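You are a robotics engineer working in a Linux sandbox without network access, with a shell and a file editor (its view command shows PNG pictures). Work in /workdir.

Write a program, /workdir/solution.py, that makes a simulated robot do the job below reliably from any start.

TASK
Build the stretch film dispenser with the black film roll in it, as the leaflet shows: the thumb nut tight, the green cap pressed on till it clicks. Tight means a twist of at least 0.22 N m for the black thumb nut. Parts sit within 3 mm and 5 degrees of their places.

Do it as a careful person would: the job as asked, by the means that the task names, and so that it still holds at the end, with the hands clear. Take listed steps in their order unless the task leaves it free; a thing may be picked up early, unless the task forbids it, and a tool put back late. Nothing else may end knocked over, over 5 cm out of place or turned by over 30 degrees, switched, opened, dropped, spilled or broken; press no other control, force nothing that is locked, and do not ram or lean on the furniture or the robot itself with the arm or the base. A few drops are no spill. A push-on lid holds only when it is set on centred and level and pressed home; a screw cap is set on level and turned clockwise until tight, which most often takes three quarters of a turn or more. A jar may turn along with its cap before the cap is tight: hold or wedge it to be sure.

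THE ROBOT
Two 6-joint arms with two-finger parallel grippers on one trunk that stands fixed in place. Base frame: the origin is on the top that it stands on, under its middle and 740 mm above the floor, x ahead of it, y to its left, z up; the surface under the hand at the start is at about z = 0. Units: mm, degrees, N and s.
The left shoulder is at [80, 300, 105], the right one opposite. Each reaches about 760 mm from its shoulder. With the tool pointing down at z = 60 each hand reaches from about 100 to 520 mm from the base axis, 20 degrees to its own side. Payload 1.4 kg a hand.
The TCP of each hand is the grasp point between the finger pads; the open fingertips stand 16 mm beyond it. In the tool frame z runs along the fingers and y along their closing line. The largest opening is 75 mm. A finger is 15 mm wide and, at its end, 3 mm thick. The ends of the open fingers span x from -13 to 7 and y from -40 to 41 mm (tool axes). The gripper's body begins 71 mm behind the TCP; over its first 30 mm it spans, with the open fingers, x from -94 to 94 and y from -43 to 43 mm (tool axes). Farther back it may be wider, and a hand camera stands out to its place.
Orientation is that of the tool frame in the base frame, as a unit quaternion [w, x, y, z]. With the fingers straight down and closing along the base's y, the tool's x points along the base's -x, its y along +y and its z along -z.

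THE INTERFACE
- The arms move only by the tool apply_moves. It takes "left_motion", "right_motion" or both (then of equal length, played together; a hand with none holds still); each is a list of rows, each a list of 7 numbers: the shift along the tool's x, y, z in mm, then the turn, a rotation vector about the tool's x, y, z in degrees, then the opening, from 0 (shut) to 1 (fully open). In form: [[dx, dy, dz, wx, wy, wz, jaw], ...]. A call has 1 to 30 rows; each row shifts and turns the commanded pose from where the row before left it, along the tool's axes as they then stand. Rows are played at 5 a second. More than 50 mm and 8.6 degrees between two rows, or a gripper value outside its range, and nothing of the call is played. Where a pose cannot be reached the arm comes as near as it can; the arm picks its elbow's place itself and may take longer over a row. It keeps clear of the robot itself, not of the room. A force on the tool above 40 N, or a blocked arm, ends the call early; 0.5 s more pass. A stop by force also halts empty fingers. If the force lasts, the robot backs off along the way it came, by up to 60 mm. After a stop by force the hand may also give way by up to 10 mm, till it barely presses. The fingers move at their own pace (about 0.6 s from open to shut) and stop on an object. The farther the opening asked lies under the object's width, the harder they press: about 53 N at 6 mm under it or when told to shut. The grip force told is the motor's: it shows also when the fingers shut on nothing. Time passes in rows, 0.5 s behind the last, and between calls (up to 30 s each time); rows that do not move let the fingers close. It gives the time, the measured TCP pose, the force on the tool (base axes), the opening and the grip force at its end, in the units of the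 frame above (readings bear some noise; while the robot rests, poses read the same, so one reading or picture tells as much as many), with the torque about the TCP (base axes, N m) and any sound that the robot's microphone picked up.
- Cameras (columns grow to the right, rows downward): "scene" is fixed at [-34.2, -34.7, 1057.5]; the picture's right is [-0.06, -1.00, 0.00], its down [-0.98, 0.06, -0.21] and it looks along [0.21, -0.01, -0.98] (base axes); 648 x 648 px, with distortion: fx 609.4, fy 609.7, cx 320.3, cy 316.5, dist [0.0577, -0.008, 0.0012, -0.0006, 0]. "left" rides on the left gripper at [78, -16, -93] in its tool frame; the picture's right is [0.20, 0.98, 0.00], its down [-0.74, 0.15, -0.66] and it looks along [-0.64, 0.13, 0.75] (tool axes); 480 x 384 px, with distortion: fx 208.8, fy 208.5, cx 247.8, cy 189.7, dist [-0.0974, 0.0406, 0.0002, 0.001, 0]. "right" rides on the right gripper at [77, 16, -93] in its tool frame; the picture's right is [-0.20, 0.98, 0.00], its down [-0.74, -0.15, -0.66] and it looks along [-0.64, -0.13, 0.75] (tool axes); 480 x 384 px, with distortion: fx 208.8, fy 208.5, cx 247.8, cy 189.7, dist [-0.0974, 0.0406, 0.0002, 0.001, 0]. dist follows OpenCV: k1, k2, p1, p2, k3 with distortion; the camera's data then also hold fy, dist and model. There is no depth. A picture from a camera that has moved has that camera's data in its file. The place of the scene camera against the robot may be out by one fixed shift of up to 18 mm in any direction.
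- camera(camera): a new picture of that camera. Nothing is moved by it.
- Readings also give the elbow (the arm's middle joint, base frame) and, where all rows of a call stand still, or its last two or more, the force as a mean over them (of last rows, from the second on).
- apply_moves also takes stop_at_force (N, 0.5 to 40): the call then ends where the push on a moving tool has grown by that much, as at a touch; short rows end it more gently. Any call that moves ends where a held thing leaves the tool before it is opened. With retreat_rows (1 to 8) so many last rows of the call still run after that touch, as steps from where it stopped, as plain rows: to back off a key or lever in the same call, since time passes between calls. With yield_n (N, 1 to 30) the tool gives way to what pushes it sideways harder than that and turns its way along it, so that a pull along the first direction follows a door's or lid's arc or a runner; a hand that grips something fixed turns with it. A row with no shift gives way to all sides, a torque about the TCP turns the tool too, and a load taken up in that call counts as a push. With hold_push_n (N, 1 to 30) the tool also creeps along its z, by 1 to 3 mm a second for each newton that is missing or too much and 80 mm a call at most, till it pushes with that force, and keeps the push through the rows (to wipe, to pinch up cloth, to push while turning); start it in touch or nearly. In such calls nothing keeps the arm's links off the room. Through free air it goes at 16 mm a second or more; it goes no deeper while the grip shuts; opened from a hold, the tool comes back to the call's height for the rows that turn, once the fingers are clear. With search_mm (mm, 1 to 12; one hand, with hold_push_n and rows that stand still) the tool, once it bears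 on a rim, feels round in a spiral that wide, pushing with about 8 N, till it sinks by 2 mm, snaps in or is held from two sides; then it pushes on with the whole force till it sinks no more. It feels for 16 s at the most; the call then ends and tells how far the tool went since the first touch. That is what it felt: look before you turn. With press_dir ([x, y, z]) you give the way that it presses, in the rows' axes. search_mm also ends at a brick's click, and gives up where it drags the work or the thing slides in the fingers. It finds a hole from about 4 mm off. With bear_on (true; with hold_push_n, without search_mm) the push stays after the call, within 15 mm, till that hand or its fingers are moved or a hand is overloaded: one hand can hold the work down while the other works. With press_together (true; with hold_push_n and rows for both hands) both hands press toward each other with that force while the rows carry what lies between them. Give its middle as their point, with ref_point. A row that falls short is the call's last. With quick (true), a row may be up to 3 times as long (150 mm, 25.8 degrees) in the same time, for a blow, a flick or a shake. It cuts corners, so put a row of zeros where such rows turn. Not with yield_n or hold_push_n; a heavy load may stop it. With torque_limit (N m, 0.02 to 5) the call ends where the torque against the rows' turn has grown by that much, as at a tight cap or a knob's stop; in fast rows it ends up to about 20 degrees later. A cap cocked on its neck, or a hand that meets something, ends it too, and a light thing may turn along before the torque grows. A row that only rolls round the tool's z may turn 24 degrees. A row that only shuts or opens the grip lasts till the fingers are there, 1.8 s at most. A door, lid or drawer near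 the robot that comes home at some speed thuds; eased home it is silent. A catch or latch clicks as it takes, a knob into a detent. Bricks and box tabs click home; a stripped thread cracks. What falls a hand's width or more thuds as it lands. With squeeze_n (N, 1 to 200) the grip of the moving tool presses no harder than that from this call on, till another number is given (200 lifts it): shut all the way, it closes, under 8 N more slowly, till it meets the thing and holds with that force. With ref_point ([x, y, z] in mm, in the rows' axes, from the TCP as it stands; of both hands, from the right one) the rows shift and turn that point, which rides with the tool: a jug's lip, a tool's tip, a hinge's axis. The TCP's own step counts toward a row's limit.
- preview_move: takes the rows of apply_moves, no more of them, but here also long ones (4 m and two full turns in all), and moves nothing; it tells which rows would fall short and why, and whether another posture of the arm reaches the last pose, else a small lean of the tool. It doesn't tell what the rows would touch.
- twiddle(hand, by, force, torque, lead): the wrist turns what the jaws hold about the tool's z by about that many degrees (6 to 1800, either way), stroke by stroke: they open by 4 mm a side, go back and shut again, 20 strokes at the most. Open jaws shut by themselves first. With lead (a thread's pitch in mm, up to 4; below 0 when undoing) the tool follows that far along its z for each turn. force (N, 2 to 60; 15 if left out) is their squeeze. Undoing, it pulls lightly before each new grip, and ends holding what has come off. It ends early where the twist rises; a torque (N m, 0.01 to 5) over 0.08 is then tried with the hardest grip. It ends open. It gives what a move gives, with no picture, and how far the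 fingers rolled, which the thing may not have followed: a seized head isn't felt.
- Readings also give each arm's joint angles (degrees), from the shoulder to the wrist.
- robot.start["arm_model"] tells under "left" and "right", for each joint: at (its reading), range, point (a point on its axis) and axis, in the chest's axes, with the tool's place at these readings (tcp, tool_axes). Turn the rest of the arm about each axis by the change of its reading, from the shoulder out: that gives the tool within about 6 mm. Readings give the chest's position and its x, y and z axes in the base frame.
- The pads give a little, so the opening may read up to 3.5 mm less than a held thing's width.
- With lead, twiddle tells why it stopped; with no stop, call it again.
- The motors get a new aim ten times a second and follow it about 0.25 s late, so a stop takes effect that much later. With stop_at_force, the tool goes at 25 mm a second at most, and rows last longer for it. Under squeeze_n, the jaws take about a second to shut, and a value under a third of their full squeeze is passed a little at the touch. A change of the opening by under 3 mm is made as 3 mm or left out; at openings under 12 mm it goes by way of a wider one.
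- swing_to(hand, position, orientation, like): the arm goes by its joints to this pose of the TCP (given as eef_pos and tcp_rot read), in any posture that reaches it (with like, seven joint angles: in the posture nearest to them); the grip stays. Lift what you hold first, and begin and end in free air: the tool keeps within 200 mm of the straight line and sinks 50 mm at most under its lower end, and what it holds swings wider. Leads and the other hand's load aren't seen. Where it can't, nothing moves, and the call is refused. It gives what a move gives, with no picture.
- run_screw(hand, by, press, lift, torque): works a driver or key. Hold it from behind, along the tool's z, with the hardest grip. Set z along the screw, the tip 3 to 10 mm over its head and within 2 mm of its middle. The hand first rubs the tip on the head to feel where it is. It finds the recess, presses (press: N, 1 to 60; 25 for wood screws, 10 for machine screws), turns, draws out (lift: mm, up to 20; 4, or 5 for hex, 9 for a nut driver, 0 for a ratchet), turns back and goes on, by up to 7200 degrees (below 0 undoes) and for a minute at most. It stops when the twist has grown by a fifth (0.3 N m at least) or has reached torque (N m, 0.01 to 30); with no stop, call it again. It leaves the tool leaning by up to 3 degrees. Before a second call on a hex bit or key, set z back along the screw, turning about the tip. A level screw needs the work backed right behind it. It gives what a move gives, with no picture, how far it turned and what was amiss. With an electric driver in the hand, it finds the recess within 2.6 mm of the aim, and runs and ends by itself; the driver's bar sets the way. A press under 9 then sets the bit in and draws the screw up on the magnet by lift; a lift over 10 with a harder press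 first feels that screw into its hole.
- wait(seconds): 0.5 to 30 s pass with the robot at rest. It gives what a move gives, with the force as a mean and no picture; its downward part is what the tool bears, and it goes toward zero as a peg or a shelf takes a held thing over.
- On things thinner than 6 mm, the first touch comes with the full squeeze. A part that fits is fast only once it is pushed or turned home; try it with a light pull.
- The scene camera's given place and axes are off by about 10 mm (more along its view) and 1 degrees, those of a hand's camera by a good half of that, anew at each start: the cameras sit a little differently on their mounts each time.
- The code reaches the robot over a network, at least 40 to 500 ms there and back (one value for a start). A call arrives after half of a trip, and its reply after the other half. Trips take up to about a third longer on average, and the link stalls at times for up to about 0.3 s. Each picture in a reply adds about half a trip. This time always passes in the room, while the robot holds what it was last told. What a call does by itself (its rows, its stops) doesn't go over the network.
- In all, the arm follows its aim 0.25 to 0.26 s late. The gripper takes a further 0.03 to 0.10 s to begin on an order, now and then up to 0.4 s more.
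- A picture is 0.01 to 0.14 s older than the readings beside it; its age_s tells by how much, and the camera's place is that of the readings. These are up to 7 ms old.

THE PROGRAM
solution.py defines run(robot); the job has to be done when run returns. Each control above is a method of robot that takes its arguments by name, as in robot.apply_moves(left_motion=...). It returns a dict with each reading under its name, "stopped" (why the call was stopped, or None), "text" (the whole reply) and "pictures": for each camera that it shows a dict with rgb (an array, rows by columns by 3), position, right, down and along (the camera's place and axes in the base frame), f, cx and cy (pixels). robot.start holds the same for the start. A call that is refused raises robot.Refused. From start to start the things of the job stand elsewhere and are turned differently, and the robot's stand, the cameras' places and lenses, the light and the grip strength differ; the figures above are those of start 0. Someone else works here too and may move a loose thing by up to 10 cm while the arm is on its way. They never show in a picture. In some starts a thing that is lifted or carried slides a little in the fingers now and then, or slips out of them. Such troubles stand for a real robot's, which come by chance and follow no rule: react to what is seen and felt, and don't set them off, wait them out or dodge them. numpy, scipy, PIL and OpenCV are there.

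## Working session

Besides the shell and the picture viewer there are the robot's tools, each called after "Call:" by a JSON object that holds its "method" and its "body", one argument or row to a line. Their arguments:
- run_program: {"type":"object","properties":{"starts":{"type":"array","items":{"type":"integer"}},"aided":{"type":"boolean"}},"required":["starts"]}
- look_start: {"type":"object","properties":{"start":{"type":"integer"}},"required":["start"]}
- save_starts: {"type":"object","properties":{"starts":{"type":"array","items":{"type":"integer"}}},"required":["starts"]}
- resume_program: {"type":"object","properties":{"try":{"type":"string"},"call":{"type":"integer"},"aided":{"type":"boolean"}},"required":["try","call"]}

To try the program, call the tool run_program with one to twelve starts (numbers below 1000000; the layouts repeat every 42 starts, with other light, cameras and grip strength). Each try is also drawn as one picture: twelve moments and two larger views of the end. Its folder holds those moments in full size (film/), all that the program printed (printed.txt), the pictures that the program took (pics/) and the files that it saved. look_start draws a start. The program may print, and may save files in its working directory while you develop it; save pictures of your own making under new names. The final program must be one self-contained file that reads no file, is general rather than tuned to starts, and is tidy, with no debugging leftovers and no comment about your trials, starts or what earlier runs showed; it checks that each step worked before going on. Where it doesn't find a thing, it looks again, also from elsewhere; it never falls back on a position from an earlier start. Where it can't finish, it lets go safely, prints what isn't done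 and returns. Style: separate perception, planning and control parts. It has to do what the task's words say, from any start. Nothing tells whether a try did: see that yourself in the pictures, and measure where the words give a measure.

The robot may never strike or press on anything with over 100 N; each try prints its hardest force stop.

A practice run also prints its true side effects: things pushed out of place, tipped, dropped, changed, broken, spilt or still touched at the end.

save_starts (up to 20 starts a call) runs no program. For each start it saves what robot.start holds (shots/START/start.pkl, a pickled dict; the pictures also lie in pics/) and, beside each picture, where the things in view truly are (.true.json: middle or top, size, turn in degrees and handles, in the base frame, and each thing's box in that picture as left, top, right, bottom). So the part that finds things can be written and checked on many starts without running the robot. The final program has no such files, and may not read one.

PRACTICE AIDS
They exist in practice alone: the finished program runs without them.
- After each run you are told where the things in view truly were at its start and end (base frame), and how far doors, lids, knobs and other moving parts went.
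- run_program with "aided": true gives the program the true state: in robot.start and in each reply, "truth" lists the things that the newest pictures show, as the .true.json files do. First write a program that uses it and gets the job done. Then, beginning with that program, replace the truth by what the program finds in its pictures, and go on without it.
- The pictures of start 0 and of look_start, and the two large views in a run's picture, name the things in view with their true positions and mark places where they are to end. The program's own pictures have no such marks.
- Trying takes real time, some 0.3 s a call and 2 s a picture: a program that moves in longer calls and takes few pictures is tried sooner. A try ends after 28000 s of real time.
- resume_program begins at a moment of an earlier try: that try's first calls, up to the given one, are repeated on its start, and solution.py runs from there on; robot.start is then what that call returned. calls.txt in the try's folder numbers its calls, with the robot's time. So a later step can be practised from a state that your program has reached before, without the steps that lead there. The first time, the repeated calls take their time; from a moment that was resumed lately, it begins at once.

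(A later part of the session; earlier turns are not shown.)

View /workdir/v/m.png

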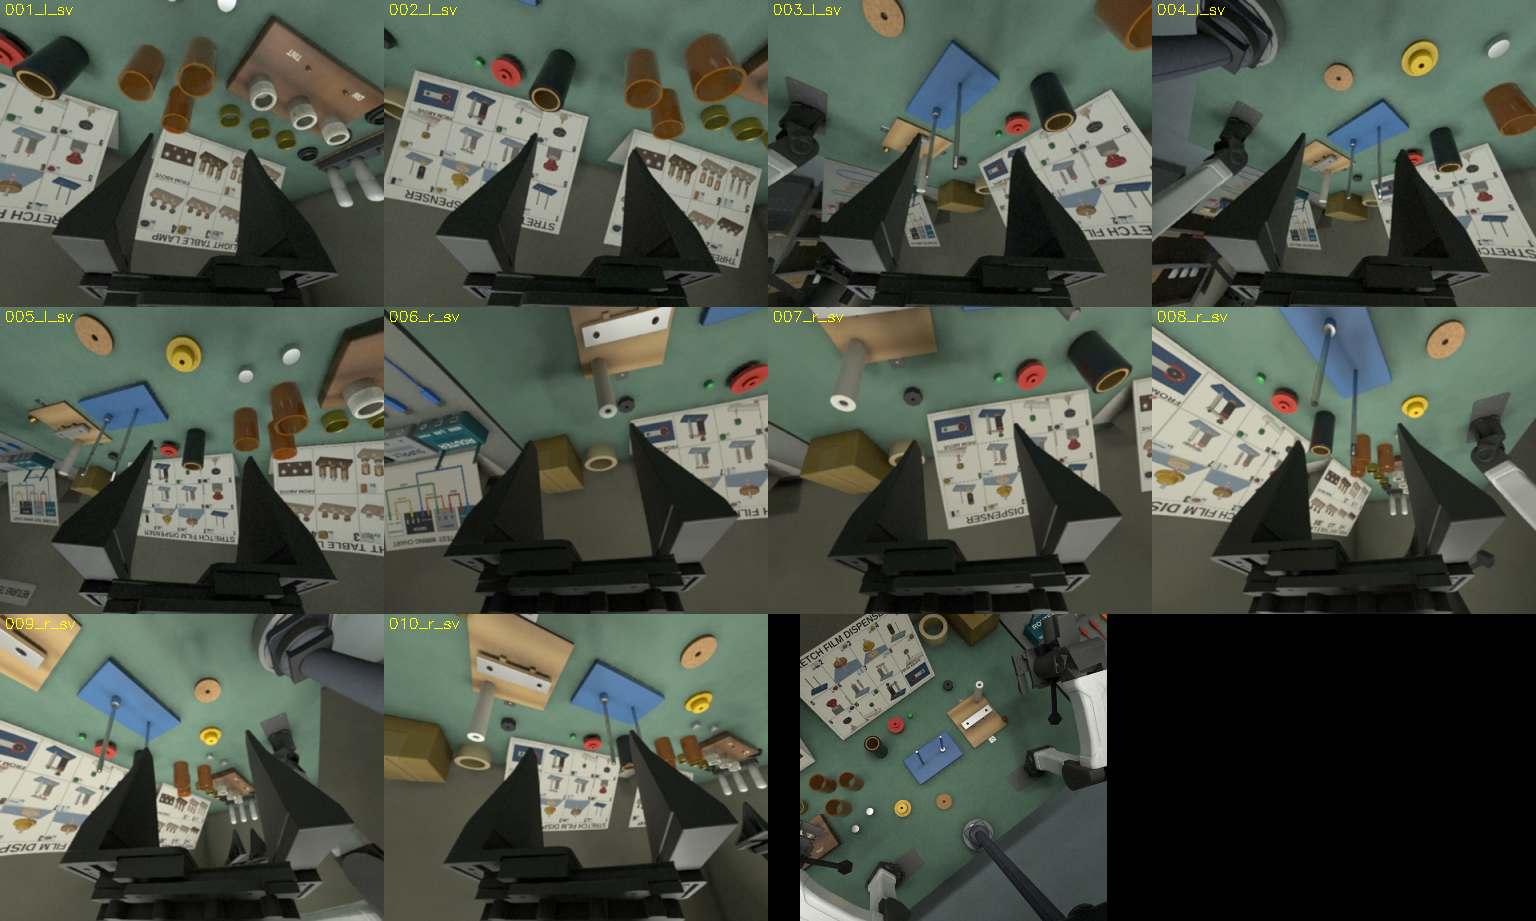

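```bash
cd /workdir; wc -l src/*.py *.py | tail -40; cat src/s0_geometry.py
```

```text
  171 src/s0_geometry.py
  244 src/s1_models.py
  188 src/s2_vision.py
  173 src/s3_calibration.py
   82 src/s6_control.py
   43 bundle.py
   15 dev.py
   46 dims.py
   62 lib.py
   17 mont.py
   17 solution.py
   21 st2.py
   12 stats.py
   10 t1.py
   10 t2.py
   62 t3.py
   14 t4.py
   59 t5.py
   15 t6.py
   13 t7.py
   11 t8.py
   59 t9.py
   16 u1.py
   10 u2.py
   13 u3.py
   46 vis.py
   13 w1.py
   13 w2.py
   24 w3.py
   23 w4.py
   15 w5.py
  148 xp.py
 1665 total
"""Builds the stretch film dispenser with two arms.

Parts: geometry, knowledge (sizes of the kit and the hand), perception, planning, control, the job.
Poses are 4 x 4 matrices in the base frame; lengths are in mm and angles in degrees.
"""
from collections import namedtuple
from dataclasses import dataclass, field, replace
from functools import cached_property

import cv2
import numpy as np
from scipy import ndimage
from scipy.linalg import block_diag
from scipy.spatial.transform import Rotation

# ======================================================================================
# Geometry
# ======================================================================================

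UP = np.array([0.0, 0.0, 1.0])


def unit(v):
    v = np.asarray(v, float)
    return v / (np.linalg.norm(v, axis=-1, keepdims=True) + 1e-12)


def turn(rotvec):
    """Rotation matrix of a rotation vector."""
    return cv2.Rodrigues(np.radians(np.asarray(rotvec, float)))[0]


def rotvec(rotation):
    return Rotation.from_matrix(rotation).as_rotvec(degrees=True)


def pose(position=(0, 0, 0), rotation=None):
    result = np.eye(4)
    result[:3, 3] = position
    if rotation is not None:
        result[:3, :3] = rotation
    return result


def twist(v):
    """Pose of a shift v[:3] and a rotation vector v[3:]."""
    return pose(v[:3], turn(v[3:]))


def untwist(frame):
    return np.r_[frame[:3, 3], rotvec(frame[:3, :3])]


def inverse(frame):
    return pose(-frame[:3, :3].T @ frame[:3, 3], frame[:3, :3].T)


def carry(frame, points):
    """Points given in a frame, expressed in that frame's parent."""
    return np.asarray(points, float) @ frame[:3, :3].T + frame[:3, 3]


def shifted(frame, shift):
    return pose(shift) @ frame


def turned_about(frame, point, rotation):
    """The frame after a rotation vector is applied about a point, both in the base frame."""
    matrix = turn(rotation)
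    return pose(point - matrix @ point, matrix) @ frame


def between(start, goal, share):
    rotation = turn(share * rotvec(goal[:3, :3] @ start[:3, :3].T)) @ start[:3, :3]
    return pose(start[:3, 3] + share * (goal[:3, 3] - start[:3, 3]), rotation)


def leaning(heading, tilt):
    """Tool axes with a level closing line and the fingers leaning from straight down toward a heading."""
    return turn([0, 0, heading]) @ turn([0, -tilt, 0]) @ np.diag([-1.0, 1.0, -1.0])


def bearing(v):
    return float(np.degrees(np.arctan2(v[1], v[0])))


def angle_between(a, b):
    return float(np.degrees(np.arccos(np.clip(unit(a) @ unit(b), -1, 1))))


def wrapped(angle, period=360.0):
    return (angle + period / 2) % period - period / 2


def rotation_onto(a, b):
    """Shortest rotation vector that takes direction a onto direction b."""
    return unit(np.cross(a, b)) * angle_between(a, b)


class Chain:
    """Kinematics of one arm: a swing, three parallel pitch joints, and two wrist joints whose axes meet."""

    JOINTS = [0, 1, 3, 4, 5, 6]

    def __init__(self, start, side):
        model = start["arm_model"][side]
        chest = np.array(start["chest position"], float)
        self.rest = np.array(model["at"], float)[self.JOINTS]
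        self.limits = np.array(model["range"], float)[self.JOINTS]
        self.points = np.array(model["point"], float)[self.JOINTS] + chest
        self.axes = unit(np.array(model["axis"], float)[self.JOINTS])
        self.points[4] += self.axes[4] * ((self.points[5] - self.points[4]) @ self.axes[4])
        self.tool = pose(chest + model["tcp"], Rotation.from_matrix(np.array(model["tool_axes"]).T).as_matrix())
        self.wrist = carry(inverse(self.tool), self.points[4])
        self.foot = self.points[0] * (1, 1, 0)
        plane = (self.points - self.foot) @ turn([0, 0, bearing(self.points[4] - self.foot)])
        self.shoulder = plane[1, [0, 2]]
        self.lengths = np.linalg.norm(np.diff(plane[1:5, [0, 2]], axis=0), axis=1)
        self.signs = np.sign([self.axes[0, 2], 1, 1, 1, self.axes[4, 0], -self.axes[5, 2]])
        self.zero = self.rest - self.signs * self.bends(self.tool)

    def forward(self, joints):
        """The tool's pose, and a point and the axis of every joint."""
        rotation, shift, points, axes = np.eye(3), np.zeros(3), [], []
        for point, axis, change in zip(self.points, self.axes, joints - self.rest):
            points.append(rotation @ point + shift)
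            axes.append(rotation @ axis)
            rotation = rotation @ turn(axis * change)
            shift = points[-1] - rotation @ point
        return pose(shift, rotation) @ self.tool, np.array(points), np.array(axes)

    def bends(self, goal):
        """The angles between the links for a tool pose, with the elbow up."""
        wrist = carry(goal, self.wrist) - self.foot
        swing = bearing(wrist)
        local = turn([0, 0, -swing]) @ goal[:3, :3]
        hand = np.arctan2(local[0, 2], local[2, 2]) % (2 * np.pi)
        upper, fore, drop = self.lengths
        reach = (np.hypot(*wrist[:2]), wrist[2]) - self.shoulder - drop * np.array([np.sin(hand), np.cos(hand)])
        elbow = np.arccos(np.clip((reach @ reach - upper ** 2 - fore ** 2) / (2 * upper * fore), -1, 1))
        lift = np.arctan2(*reach) - np.arctan2(fore * np.sin(elbow), upper + fore * np.cos(elbow))
        across = np.array([-np.cos(hand), 0, np.sin(hand)]) @ local
        return np.r_[swing, np.degrees([lift, elbow, hand - lift - elbow, np.arcsin(local[1, 2]),
                                        np.arctan2(across[1], -across[0])])]

    def solve(self, goal):
        return wrapped(self.zero + self.signs * self.bends(goal))

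    def room(self, joints):
        """How far the joint that is nearest to an end of its range, or the elbow to being straight, is from it."""
        elbow = joints[2] - self.zero[2]
        return float(min((joints - self.limits[:, 0]).min(), (self.limits[:, 1] - joints).min(), elbow - 20))

    def radial(self, point):
        """The heading from the arm's foot toward a point."""
        return bearing(np.asarray(point)[:2] - self.foot[:2])

    def swept(self, start, goal, share):
        """A pose on the way from start to goal that swings about the arm's foot."""
        swing = wrapped(self.radial(goal[:3, 3]) - self.radial(start[:3, 3]))
        halfway = between(start, turned_about(goal, self.foot, -swing * UP), share)
        return turned_about(halfway, self.foot, share * swing * UP)

    def eased(self, frame, room=4.0):
        """The pose, leaned outward as far as the wrist needs it to be."""
        across = turn(self.radial(frame[:3, 3]) * UP)[:, 1]
        for _ in range(4):
            excess = self.solve(frame)[3] - self.limits[3, 1] + room
            if excess > 0.2:
                frame = turned_about(frame, frame[:3, 3], -min(excess, 20) * across)
        return frame
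```

```bash
cd /workdir; cat src/s1_models.py src/s2_vision.py
```

```text
from s0_geometry import *  # BUILD: drop

# ======================================================================================
# Knowledge: the shapes of the kit and of the hand
# ======================================================================================

# Samples on the edges of a body: place, direction, a direction toward the body's inside, the way in
# which the colour changes on going inside (zeros: any way), and how much each sample counts.
Edges = namedtuple("Edges", "points along inward tint weight")

ANY = (0.0, 0.0, 0.0)
DARKER = (-0.58, -0.58, -0.58)
REDDER = (1.0, 0.0, 0.0)
BLUER = (0.0, 0.0, 1.0)


def edges_of(points, along, inward, tint=ANY, weight=1.0):
    points = np.asarray(points, float)
    spread = [np.broadcast_to(np.asarray(v, float), points.shape) for v in (along, inward, tint)]
    return Edges(points, *spread, np.broadcast_to(np.asarray(weight, float), len(points)))


def joined(groups):
    return Edges(*(np.concatenate(column) for column in zip(*groups)))


def line_edges(a, b, step, inward, tint=ANY, weight=1.0):
    a, b = np.asarray(a, float), np.asarray(b, float)
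    count = max(1, round(np.linalg.norm(b - a) / step))
    return edges_of(a + np.outer((np.arange(count) + 0.5) / count, b - a), unit(b - a), inward, tint, weight)


@dataclass(frozen=True)
class Round:
    """An upright cylinder. top, side and foot weigh its upper rim, its outline and its lower rim."""

    radius: float
    low: float
    high: float
    centre: tuple = (0.0, 0.0)
    top: float = 1.0
    side: float = 1.0
    foot: float = 1.0
    tint: tuple = ANY

    def hull(self):
        rim = np.add(polygon(self.radius, 16), self.centre)
        return np.concatenate([np.c_[rim, np.full(len(rim), height)] for height in (self.low, self.high)])

    def distance(self, points):
        radial = np.hypot(points[..., 0] - self.centre[0], points[..., 1] - self.centre[1]) - self.radius
        return upright_distance(radial, points[..., 2], self.low, self.high)

    def span(self, eye, rays, grow):
        """Where the lines eye + s * rays enter and leave the solid, grown by some mm."""
        offset = eye[:2] - self.centre
        a = (rays[:, :2] ** 2).sum(1) + 1e-12
        b = rays[:, :2] @ offset
        root = b * b - a * (offset @ offset - (self.radius + grow) ** 2)
        half = np.sqrt(np.maximum(root, 0))
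        enter, leave = slab_span(eye[2], rays[:, 2], self.low - grow, self.high + grow)
        return np.maximum(enter, (-b - half) / a), np.where(root > 0, np.minimum(leave, (half - b) / a), -np.inf)

    def edges(self, eye, step):
        offset = eye[:2] - self.centre
        facing = np.arctan2(offset[1], offset[0])
        graze = np.arccos(min(self.radius / (np.linalg.norm(offset) + 1e-9), 1.0))
        count = int(np.clip(2 * np.pi * self.radius / step, 10, 48))
        angles = facing + 2 * np.pi * (np.arange(count) + 0.5) / count
        out = np.c_[np.cos(angles), np.sin(angles), np.zeros(count)]
        rim = self.radius * out + (*self.centre, 0)
        along = np.cross(UP, out)
        groups = [edges_of(rim + self.high * UP, along, -out, self.tint, self.top),
                  edges_of(rim + self.low * UP, along, -out, self.tint, self.foot)]
        for angle in (facing - graze, facing + graze):
            out = np.array([np.cos(angle), np.sin(angle), 0.0])
            foot = self.radius * out + (*self.centre, 0)
            groups.append(line_edges(foot + self.low * UP, foot + self.high * UP, step, -out, self.tint, self.side))
        return joined(groups)


@dataclass(frozen=True)
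class Prism:
    """An upright prism over a convex outline, whose corners run counterclockwise. Weights as for Round."""

    outline: tuple
    low: float
    high: float
    top: float = 1.0
    side: float = 0.0
    foot: float = 0.0
    tint: tuple = ANY
    bevel: float = 0.0

    @cached_property
    def corners(self):
        return np.c_[self.outline, np.zeros(len(self.outline))]

    @cached_property
    def walls(self):
        """The outward normals of the walls, each of which starts at a corner, and their distances from the axis."""
        normals = np.cross(unit(np.roll(self.corners, -1, axis=0) - self.corners), UP)
        return normals, (normals * self.corners).sum(1)

    def hull(self):
        return np.concatenate([self.corners + self.low * UP, self.corners + self.high * UP])

    def distance(self, points):
        normals, offsets = self.walls
        return upright_distance((points @ normals.T - offsets).max(-1), points[..., 2], self.low, self.high)

    def span(self, eye, rays, grow):
        grow -= self.bevel
        spans = [slab_span(eye @ normal, rays @ normal, -1e6, offset + grow) for normal, offset in zip(*self.walls)]
        spans.append(slab_span(eye[2], rays[:, 2], self.low - grow, self.high + grow))
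        return np.max([s[0] for s in spans], axis=0), np.min([s[1] for s in spans], axis=0)

    def edges(self, eye, step):
        normals, offsets = self.walls
        behind, above, groups = offsets - normals @ eye, eye[2] - self.high, []
        for k, (a, b, inward) in enumerate(zip(self.corners, np.roll(self.corners, -1, axis=0), -normals)):
            facing = unit(behind[k] * UP - above * inward if behind[k] > 0 < above else UP - inward)
            upper = self.high * UP + self.bevel * (inward - UP + facing)
            for shift, weight in ((upper, self.top), (self.low * UP, self.foot)):
                groups.append(line_edges(a + shift, b + shift, step, inward, self.tint, weight))
            if behind[k] * behind[k - 1] < 0:
                groups.append(line_edges(a + self.low * UP, a + self.high * UP, step, -unit(a), self.tint, self.side))
        return joined(groups)


def rectangle(x, y):
    return (x, y), (-x, y), (-x, -y), (x, -y)


def polygon(radius, count):
    return tuple((radius * np.cos(angle), radius * np.sin(angle)) for angle in 2 * np.pi * np.arange(count) / count)


def upright_distance(aside, height, low, high):
    """Signed distance from an upright solid, for points that lie so far outside its walls at these heights."""
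    axial = np.maximum(low - height, height - high)
    return np.hypot(np.maximum(aside, 0), np.maximum(axial, 0)) + np.minimum(np.maximum(aside, axial), 0)


def slab_span(start, slope, low, high):
    slope = np.where(np.abs(slope) < 1e-9, 1e-9, slope)
    first, second = (low - start) / slope, (high - start) / slope
    return np.minimum(first, second), np.maximum(first, second)


@dataclass(frozen=True)
class Body:
    """A rigid thing: solids, and marks (flat rims, such as the mouths of holes) that only show."""

    name: str
    solids: tuple
    marks: tuple = ()

    @property
    def height(self):
        return max(solid.high for solid in self.solids)

    def distance(self, points):
        return np.min([solid.distance(points) for solid in self.solids], axis=0)

    def hides(self, eye, points, grow):
        """Which points lie behind this body as seen from the eye, all in the body's frame."""
        hidden = np.zeros(len(points), bool)
        for solid in self.solids:
            enter, leave = solid.span(eye, points - eye, grow)
            hidden |= (enter < leave) & (enter < 1) & (leave > 0)
        return hidden

    def edges(self, eye, step):
        found = joined([item.edges(eye, step) for item in self.solids + self.marks])
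        keep = (found.weight > 0) & ~self.hides(eye, found.points, -0.15)
        return Edges(*(column[keep] for column in found))


def mouth(radius, height, centre=(0.0, 0.0), tint=DARKER, weight=1.0):
    return Round(radius, height, height, centre, top=weight, side=0, foot=0, tint=tint)


# The base's own y runs from the post to the spindle.
SPINDLE, POST = (0.0, 43.0), (0.0, -43.0)
SPINDLE_TOP, POST_TOP = 196.0, 180.0
BASE = Body("dispenser base", (
    Prism(rectangle(54.5, 95), 0, 16.7, tint=BLUER, bevel=1.7),
    Round(3.85, 18, SPINDLE_TOP, SPINDLE, top=0.5, foot=0.5),
    Round(3.85, 37, POST_TOP, POST, top=0.5, foot=0),
    Round(8.6, 18, 37, POST, top=0.5, side=0.5, foot=0.5)))
BOARD = Body("wooden board", (Prism(rectangle(85.3, 75.3), 0, 7.1, tint=REDDER),))


class Fingers:
    """The two fingers at one opening, in the tool's frame."""

    OUTER = np.array([(6.45, 3.23, 14), (6.45, 7.5, -10), (6.55, 18.9, -38), (6.7, 22.1, -46)])
    INNER = np.array([(-7.4, 0.25, 14), (-16.7, 0.26, 4), (-28.8, 1.0, -10), (-56.5, 2.9, -40)])
    TIP = np.array([(6.9, 0.7, 16), (6.9, 1.7, 16)])
    HULLS = (np.array([(6.5, 0, 16), (6.5, 3, 16), (-5.5, 0, 16), (-5.5, 3, 16), (6.5, 0, -10), (6.5, 7.5, -10),
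                       (-29, 1, -10), (-29, 7.5, -10)]),
             np.array([(6.5, 0, -10), (6.5, 7.5, -10), (-29, 1, -10), (-29, 7.5, -10), (6.5, 1, -64), (6.5, 33, -64),
                       (-78, 3, -64), (-78, 24, -64)]))

    def __init__(self, gap):
        self.gap = gap

    def placed(self, points, side):
        return (points + (0, self.gap / 2, 0)) * (1, side, 1)

    def hides(self, eye, points, grow):
        return np.zeros(len(points), bool)

    def edges(self, eye, step):
        groups = []
        for side in (1, -1):
            outlines = [(self.OUTER, (0, -side, 0)), (self.TIP, (0, 0, -1))]
            if self.gap / 2 - side * eye[1] > 15:
                outlines.append((self.INNER, (0, side, 0)))
            for outline, inward in outlines:
                corners = self.placed(outline, side)
                groups += [line_edges(a, b, step, inward, DARKER) for a, b in zip(corners, corners[1:])]
        return joined(groups)

    def hulls(self):
        slides = np.array([(x, y, z) for x in (6, -94) for y in (-72, 72) for z in (-63, -78)], float)
        return [self.placed(hull, side) for hull in self.HULLS for side in (1, -1)] + [slides]


GREENER = (-0.7, 0.15, -0.7)
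HOLE = 4.5
CORK = Body("cork brake disc", (Round(27, 0, 10, foot=0.5),), (mouth(HOLE, 10),))
YELLOW = Body("yellow core plug", (Round(29, 0, 9, foot=0.5), Round(18, 9, 21, top=0, foot=0.5),
                                   Round(16, 21, 28, side=0, foot=0)), (mouth(HOLE, 28),))
ROLL = Body("black film roll", (Round(28, 2.5, 102.5, foot=0.5), Round(22.3, 0, 105, side=0, foot=0)),
            (mouth(19, 105),))
RED = Body("red core plug", (Round(29, 19, 28), Round(18, 7, 19, top=0, foot=0),
                             Round(16, 0, 7, top=0, side=0, foot=0.5), Round(11, 28, 36, foot=0.5)), (mouth(HOLE, 36),))
ROLLER = Body("white guide roller", (Round(13, 0, 123, foot=0.5),))
BAR = Body("bridge bar", (Prism(rectangle(14, 62), 0, 10, foot=0.5),), (mouth(5, 10, SPINDLE), mouth(5, 10, POST)))
COLLAR = Body("brass collar", (Round(11, 0, 12, foot=0.5),), (mouth(5, 12),))
NUT = Body("black thumb nut", (Prism(polygon(20, 8), 7, 20, side=1, foot=1), Round(10, 0, 7, top=0, foot=0.5)), (mouth(4, 20),))
CAP = Body("green end cap", (Round(9, 0, 15, top=0.7, tint=GREENER),))
from s1_models import *  # BUILD: drop

# ======================================================================================
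# Perception: pictures and the fitting of bodies to them
# ======================================================================================


# What is read of one arm: the tool's pose, the joint angles and the opening.
Stance = namedtuple("Stance", "frame joints gap")


class View:
    """One picture, its lens, and the camera's pose as told. Points are in the camera's frame."""

    def __init__(self, name, picture, stance):
        self.name, self.stance = name, stance
        self.rgb = np.asarray(picture["rgb"], np.float32)
        self.size = np.array(self.rgb.shape[1::-1])
        self.focal = np.array([picture["f"], picture.get("fy", picture["f"])], float)
        self.centre = np.array([picture["cx"], picture["cy"]], float)
        self.distortion = np.array(picture.get("dist", np.zeros(5)), float)
        axes = np.column_stack([picture["right"], picture["down"], picture["along"]])
        self.told = pose(picture["position"], Rotation.from_matrix(axes).as_matrix())
        self.covered = np.zeros(self.rgb.shape[:2], np.uint8)

    def project(self, points):
        depth = np.maximum(points[..., 2], 1e-3)
        x, y = np.clip(points[..., 0] / depth, -2, 2), np.clip(points[..., 1] / depth, -2, 2)
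        k1, k2, p1, p2, k3 = self.distortion
        r2 = x * x + y * y
        gain = 1 + r2 * (k1 + r2 * (k2 + r2 * k3))
        bent = np.stack([x * gain + 2 * p1 * x * y + p2 * (r2 + 2 * x * x),
                         y * gain + 2 * p2 * x * y + p1 * (r2 + 2 * y * y)], axis=-1)
        return bent * self.focal + self.centre

    def rays(self, pixels):
        lens = np.array([[self.focal[0], 0, self.centre[0]], [0, self.focal[1], self.centre[1]], [0, 0, 1]])
        flat = cv2.undistortPointsIter(np.asarray(pixels, float).reshape(-1, 1, 2), lens, self.distortion,
                                       None, None, (3, 30, 1e-9)).reshape(-1, 2)
        return np.c_[flat, np.ones(len(flat))]

    def shows(self, pixels, border=3, covered=True):
        """Which pixels lie in the picture and not under the hand's own fingers."""
        inside = ((pixels >= border) & (pixels <= self.size - 1 - border)).all(-1)
        return inside & (self.at(self.covered, pixels) == 0) if covered else inside

    def at(self, image, pixels):
        index = np.clip(np.rint(pixels), 0, self.size - 1).astype(int)
        return image[index[..., 1], index[..., 0]]

    def cover(self, hulls, border):
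        """Marks convex hulls of points as hiding what lies behind them."""
        self.covered[:] = 0
        for hull in hulls:
            pairs = hull[:, None] + np.linspace(0, 1, 5)[:, None, None, None] * (hull[None] - hull[:, None])
            outline = cv2.convexHull(np.rint(self.project(pairs.reshape(-1, 3))).astype(np.int32))
            cv2.fillConvexPoly(self.covered, outline, 1)
        self.covered = cv2.dilate(self.covered, cv2.getStructuringElement(cv2.MORPH_ELLIPSE, (2 * border + 1,) * 2))

    def outline(self, frame, edges):
        """Pixels of a body's edge samples and their normals toward the inside."""
        points = carry(frame, edges.points)
        pixels = self.project(points)
        along = unit(self.project(points + 0.1 * edges.along @ frame[:3, :3].T) - pixels)
        normals = along[..., ::-1] * (1, -1)
        inward = self.project(points + 0.1 * edges.inward @ frame[:3, :3].T) - pixels
        return pixels, normals * np.where((inward * normals).sum(-1) < 0, -1, 1)[..., None]

    def strengths(self, pixels, normals, tints, reach):
        """Offsets along the normals, and how much of an edge of the wanted tint lies at each."""
        offsets = np.arange(-reach - 1, reach + 1.01, 0.5)
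        total = 0
        for aside in (-1.5, -0.5, 0.5, 1.5):
            places = (pixels + aside * normals[:, ::-1] * (1, -1))[:, None] + offsets[:, None] * normals[:, None]
            places = places.astype(np.float32)
            total = total + cv2.remap(self.rgb, places[..., 0], places[..., 1], cv2.INTER_CUBIC,
                                      borderMode=cv2.BORDER_REPLICATE) / 4
        slope = (total[:, 4:] - total[:, :-4] + total[:, 3:-1] - total[:, 1:-3]) / 3
        slope /= 2 * np.sqrt(np.maximum(total.mean(1, keepdims=True), 0) + 10)
        tinted = np.maximum((slope * tints[:, None]).sum(2), 0)
        return offsets[2:-2], np.where(tints.any(1)[:, None], tinted, np.linalg.norm(slope, axis=2))

    def agreement(self, pixels, normals, edges, shifts):
        """How well edge samples meet the picture's edges when they are all shifted alike, for many shifts."""
        smooth = cv2.GaussianBlur(np.sqrt(self.rgb + 10), (0, 0), 1.3)
        slopes = np.stack([cv2.Sobel(smooth, -1, 1, 0), cv2.Sobel(smooth, -1, 0, 1)], axis=-1) / 8
        total = np.zeros(shifts.shape[:-1])
        for pixel, normal, tint, weight in zip(pixels, normals, edges.tint, edges.weight):
            across = self.at(slopes, pixel + shifts) @ normal
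            total += weight * np.clip(across @ tint if tint.any() else np.linalg.norm(across, axis=-1), -0.2, 0.6)
        return total

    def nearest_edges(self, pixels, normals, tints, spread):
        """For each sample, the offset and the strength of the likeliest edge within about spread pixels."""
        offsets, strength = self.strengths(pixels, normals, tints, int(2 * spread + 2))
        left, middle, right = strength[:, :-2], strength[:, 1:-1], strength[:, 2:]
        peaks = middle * ((middle >= left) & (middle >= right))
        best = (np.sqrt(peaks) * np.exp(-0.5 * (offsets[1:-1] / (1.8 * spread)) ** 2)).argmax(1)
        left, middle, right, peak = (a[np.arange(len(best)), best] for a in (left, middle, right, peaks))
        refined = np.clip(0.25 * (right - left) / np.maximum(2 * middle - left - right, 1e-6), -0.5, 0.5)
        return offsets[1:-1][best] + refined, peak


# The fitted values, their covariance and how well they explain the picture;
# per body, the share and the number of samples that met an edge.
Fit = namedtuple("Fit", "values covariance merit support count")


class Scene:
    """Bodies to be laid on the edges of one picture.

    place(values) gives the poses of the bodies, then of the blockers, in the camera's frame.
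    mean and covariance are what is known of the values beforehand.
    """

    SAMPLE_PIXELS = 5.0
    EDGE_NOISE = 0.55
    FAINT_EDGE = 0.45

    def __init__(self, view, bodies, blockers, place, mean, covariance):
        self.view, self.bodies, self.blockers, self.place = view, bodies, blockers, place
        self.mean, self.covariance = mean, covariance
        self.prior = np.linalg.inv(covariance)

    def visible(self, frames, number):
        """The edge samples of one body that nothing hides, and their pixels and normals."""
        view, body, frame = self.view, self.bodies[number], frames[number]
        eye = inverse(frame)[:3, 3]
        edges = body.edges(eye, self.SAMPLE_PIXELS * np.linalg.norm(eye) / view.focal[0])
        pixels, normals = view.outline(frame, edges)
        points = carry(frame, edges.points)
        keep = view.shows(pixels, covered=not isinstance(body, Fingers)) & (points[:, 2] > 20)
        for other, (blocker, place) in enumerate(zip(self.bodies + self.blockers, frames)):
            if other != number:
                local = inverse(place)
                margin = 1.5 * np.linalg.norm(local[:3, 3]) / view.focal[0]
                keep &= ~blocker.hides(local[:3, 3], carry(local, points), margin)
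        return Edges(*(column[keep] for column in edges)), pixels[keep], normals[keep]

    def samples(self, values):
        """All visible samples: their edges, pixels, normals and bodies, and how their pixels follow the values."""
        frames = self.place(values)
        edges, pixels, normals = zip(*(self.visible(frames, number) for number in range(len(self.bodies))))
        owner = np.concatenate([np.full(len(own), number) for number, own in enumerate(pixels)])
        pixels = np.concatenate(pixels)
        moved = np.array([np.concatenate([carry(frame, own.points) for frame, own in zip(self.place(nudged), edges)])
                          for nudged in values + 0.01 * np.eye(len(values))])
        slopes = 100 * (self.view.project(moved) - pixels).transpose(1, 2, 0)
        return joined(edges), pixels, np.concatenate(normals), owner, slopes

    def refine(self, values, spreads=(2.5, 1.5, 1.0, 0.8)):
        """Moves the values till the samples lie on the nearest edges."""
        information, merit, support, count = self.prior, 0.0, np.zeros(len(self.bodies)), np.zeros(len(self.bodies))
        for spread in spreads:
            edges, pixels, normals, owner, slopes = self.samples(values)
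            if len(pixels) == 0:
                break
            offsets, strength = self.view.nearest_edges(pixels, normals, edges.tint, spread)
            jacobian = (slopes * normals[:, :, None]).sum(1)
            trust = edges.weight * np.minimum(strength / self.FAINT_EDGE, 1) ** 2
            step = np.zeros(len(values))
            for scale in (2.0, 1.2, 0.8, 0.6, 0.5):
                weight = trust / (1 + ((offsets - jacobian @ step) / (scale * spread)) ** 2) / self.EDGE_NOISE ** 2
                information = self.prior + jacobian.T @ (jacobian * weight[:, None])
                step = np.linalg.solve(information, jacobian.T @ (weight * offsets) + self.prior @ (self.mean - values))
            values = values + step
            misses = np.abs(offsets - jacobian @ step)
            met = edges.weight * (misses < 0.8) * (strength > self.FAINT_EDGE / 2)
            count = np.bincount(owner, met, len(self.bodies))
            support = count / np.maximum(np.bincount(owner, edges.weight, len(self.bodies)), 1)
            surprise = (values - self.mean) @ self.prior @ (values - self.mean)
            merit = (trust * np.exp(-2 * misses ** 2) - 0.3 * edges.weight).sum() - 0.3 * surprise
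        return Fit(values, np.linalg.inv(information), merit, support, count)

    def search(self, tries=3):
        """Slides the whole outline over the picture, then refines from the best few places."""
        edges, pixels, normals, _, slopes = self.samples(self.mean)
        if len(pixels) < 6:
            return self.refine(self.mean)
        middle = slopes.mean(0)
        doubt = middle @ self.covariance @ middle.T
        reach = np.clip(3 * np.sqrt(np.diag(doubt)), 3, 70).astype(int)
        shifts = np.mgrid[-reach[0]:reach[0] + 1:1.5, -reach[1]:reach[1] + 1:1.5].transpose(1, 2, 0)
        agreement = self.view.agreement(pixels, normals, edges, shifts)
        peaks = np.argwhere(agreement == ndimage.maximum_filter(agreement, 5))
        peaks = sorted(map(tuple, peaks), key=lambda peak: -agreement[peak])[:tries]
        starts = [self.mean + self.covariance @ middle.T @ np.linalg.solve(doubt, shifts[peak]) for peak in peaks]
        return max((self.refine(start, (4.0, 2.5, 1.5, 1.0, 0.8)) for start in starts), key=lambda fit: fit.merit)
```

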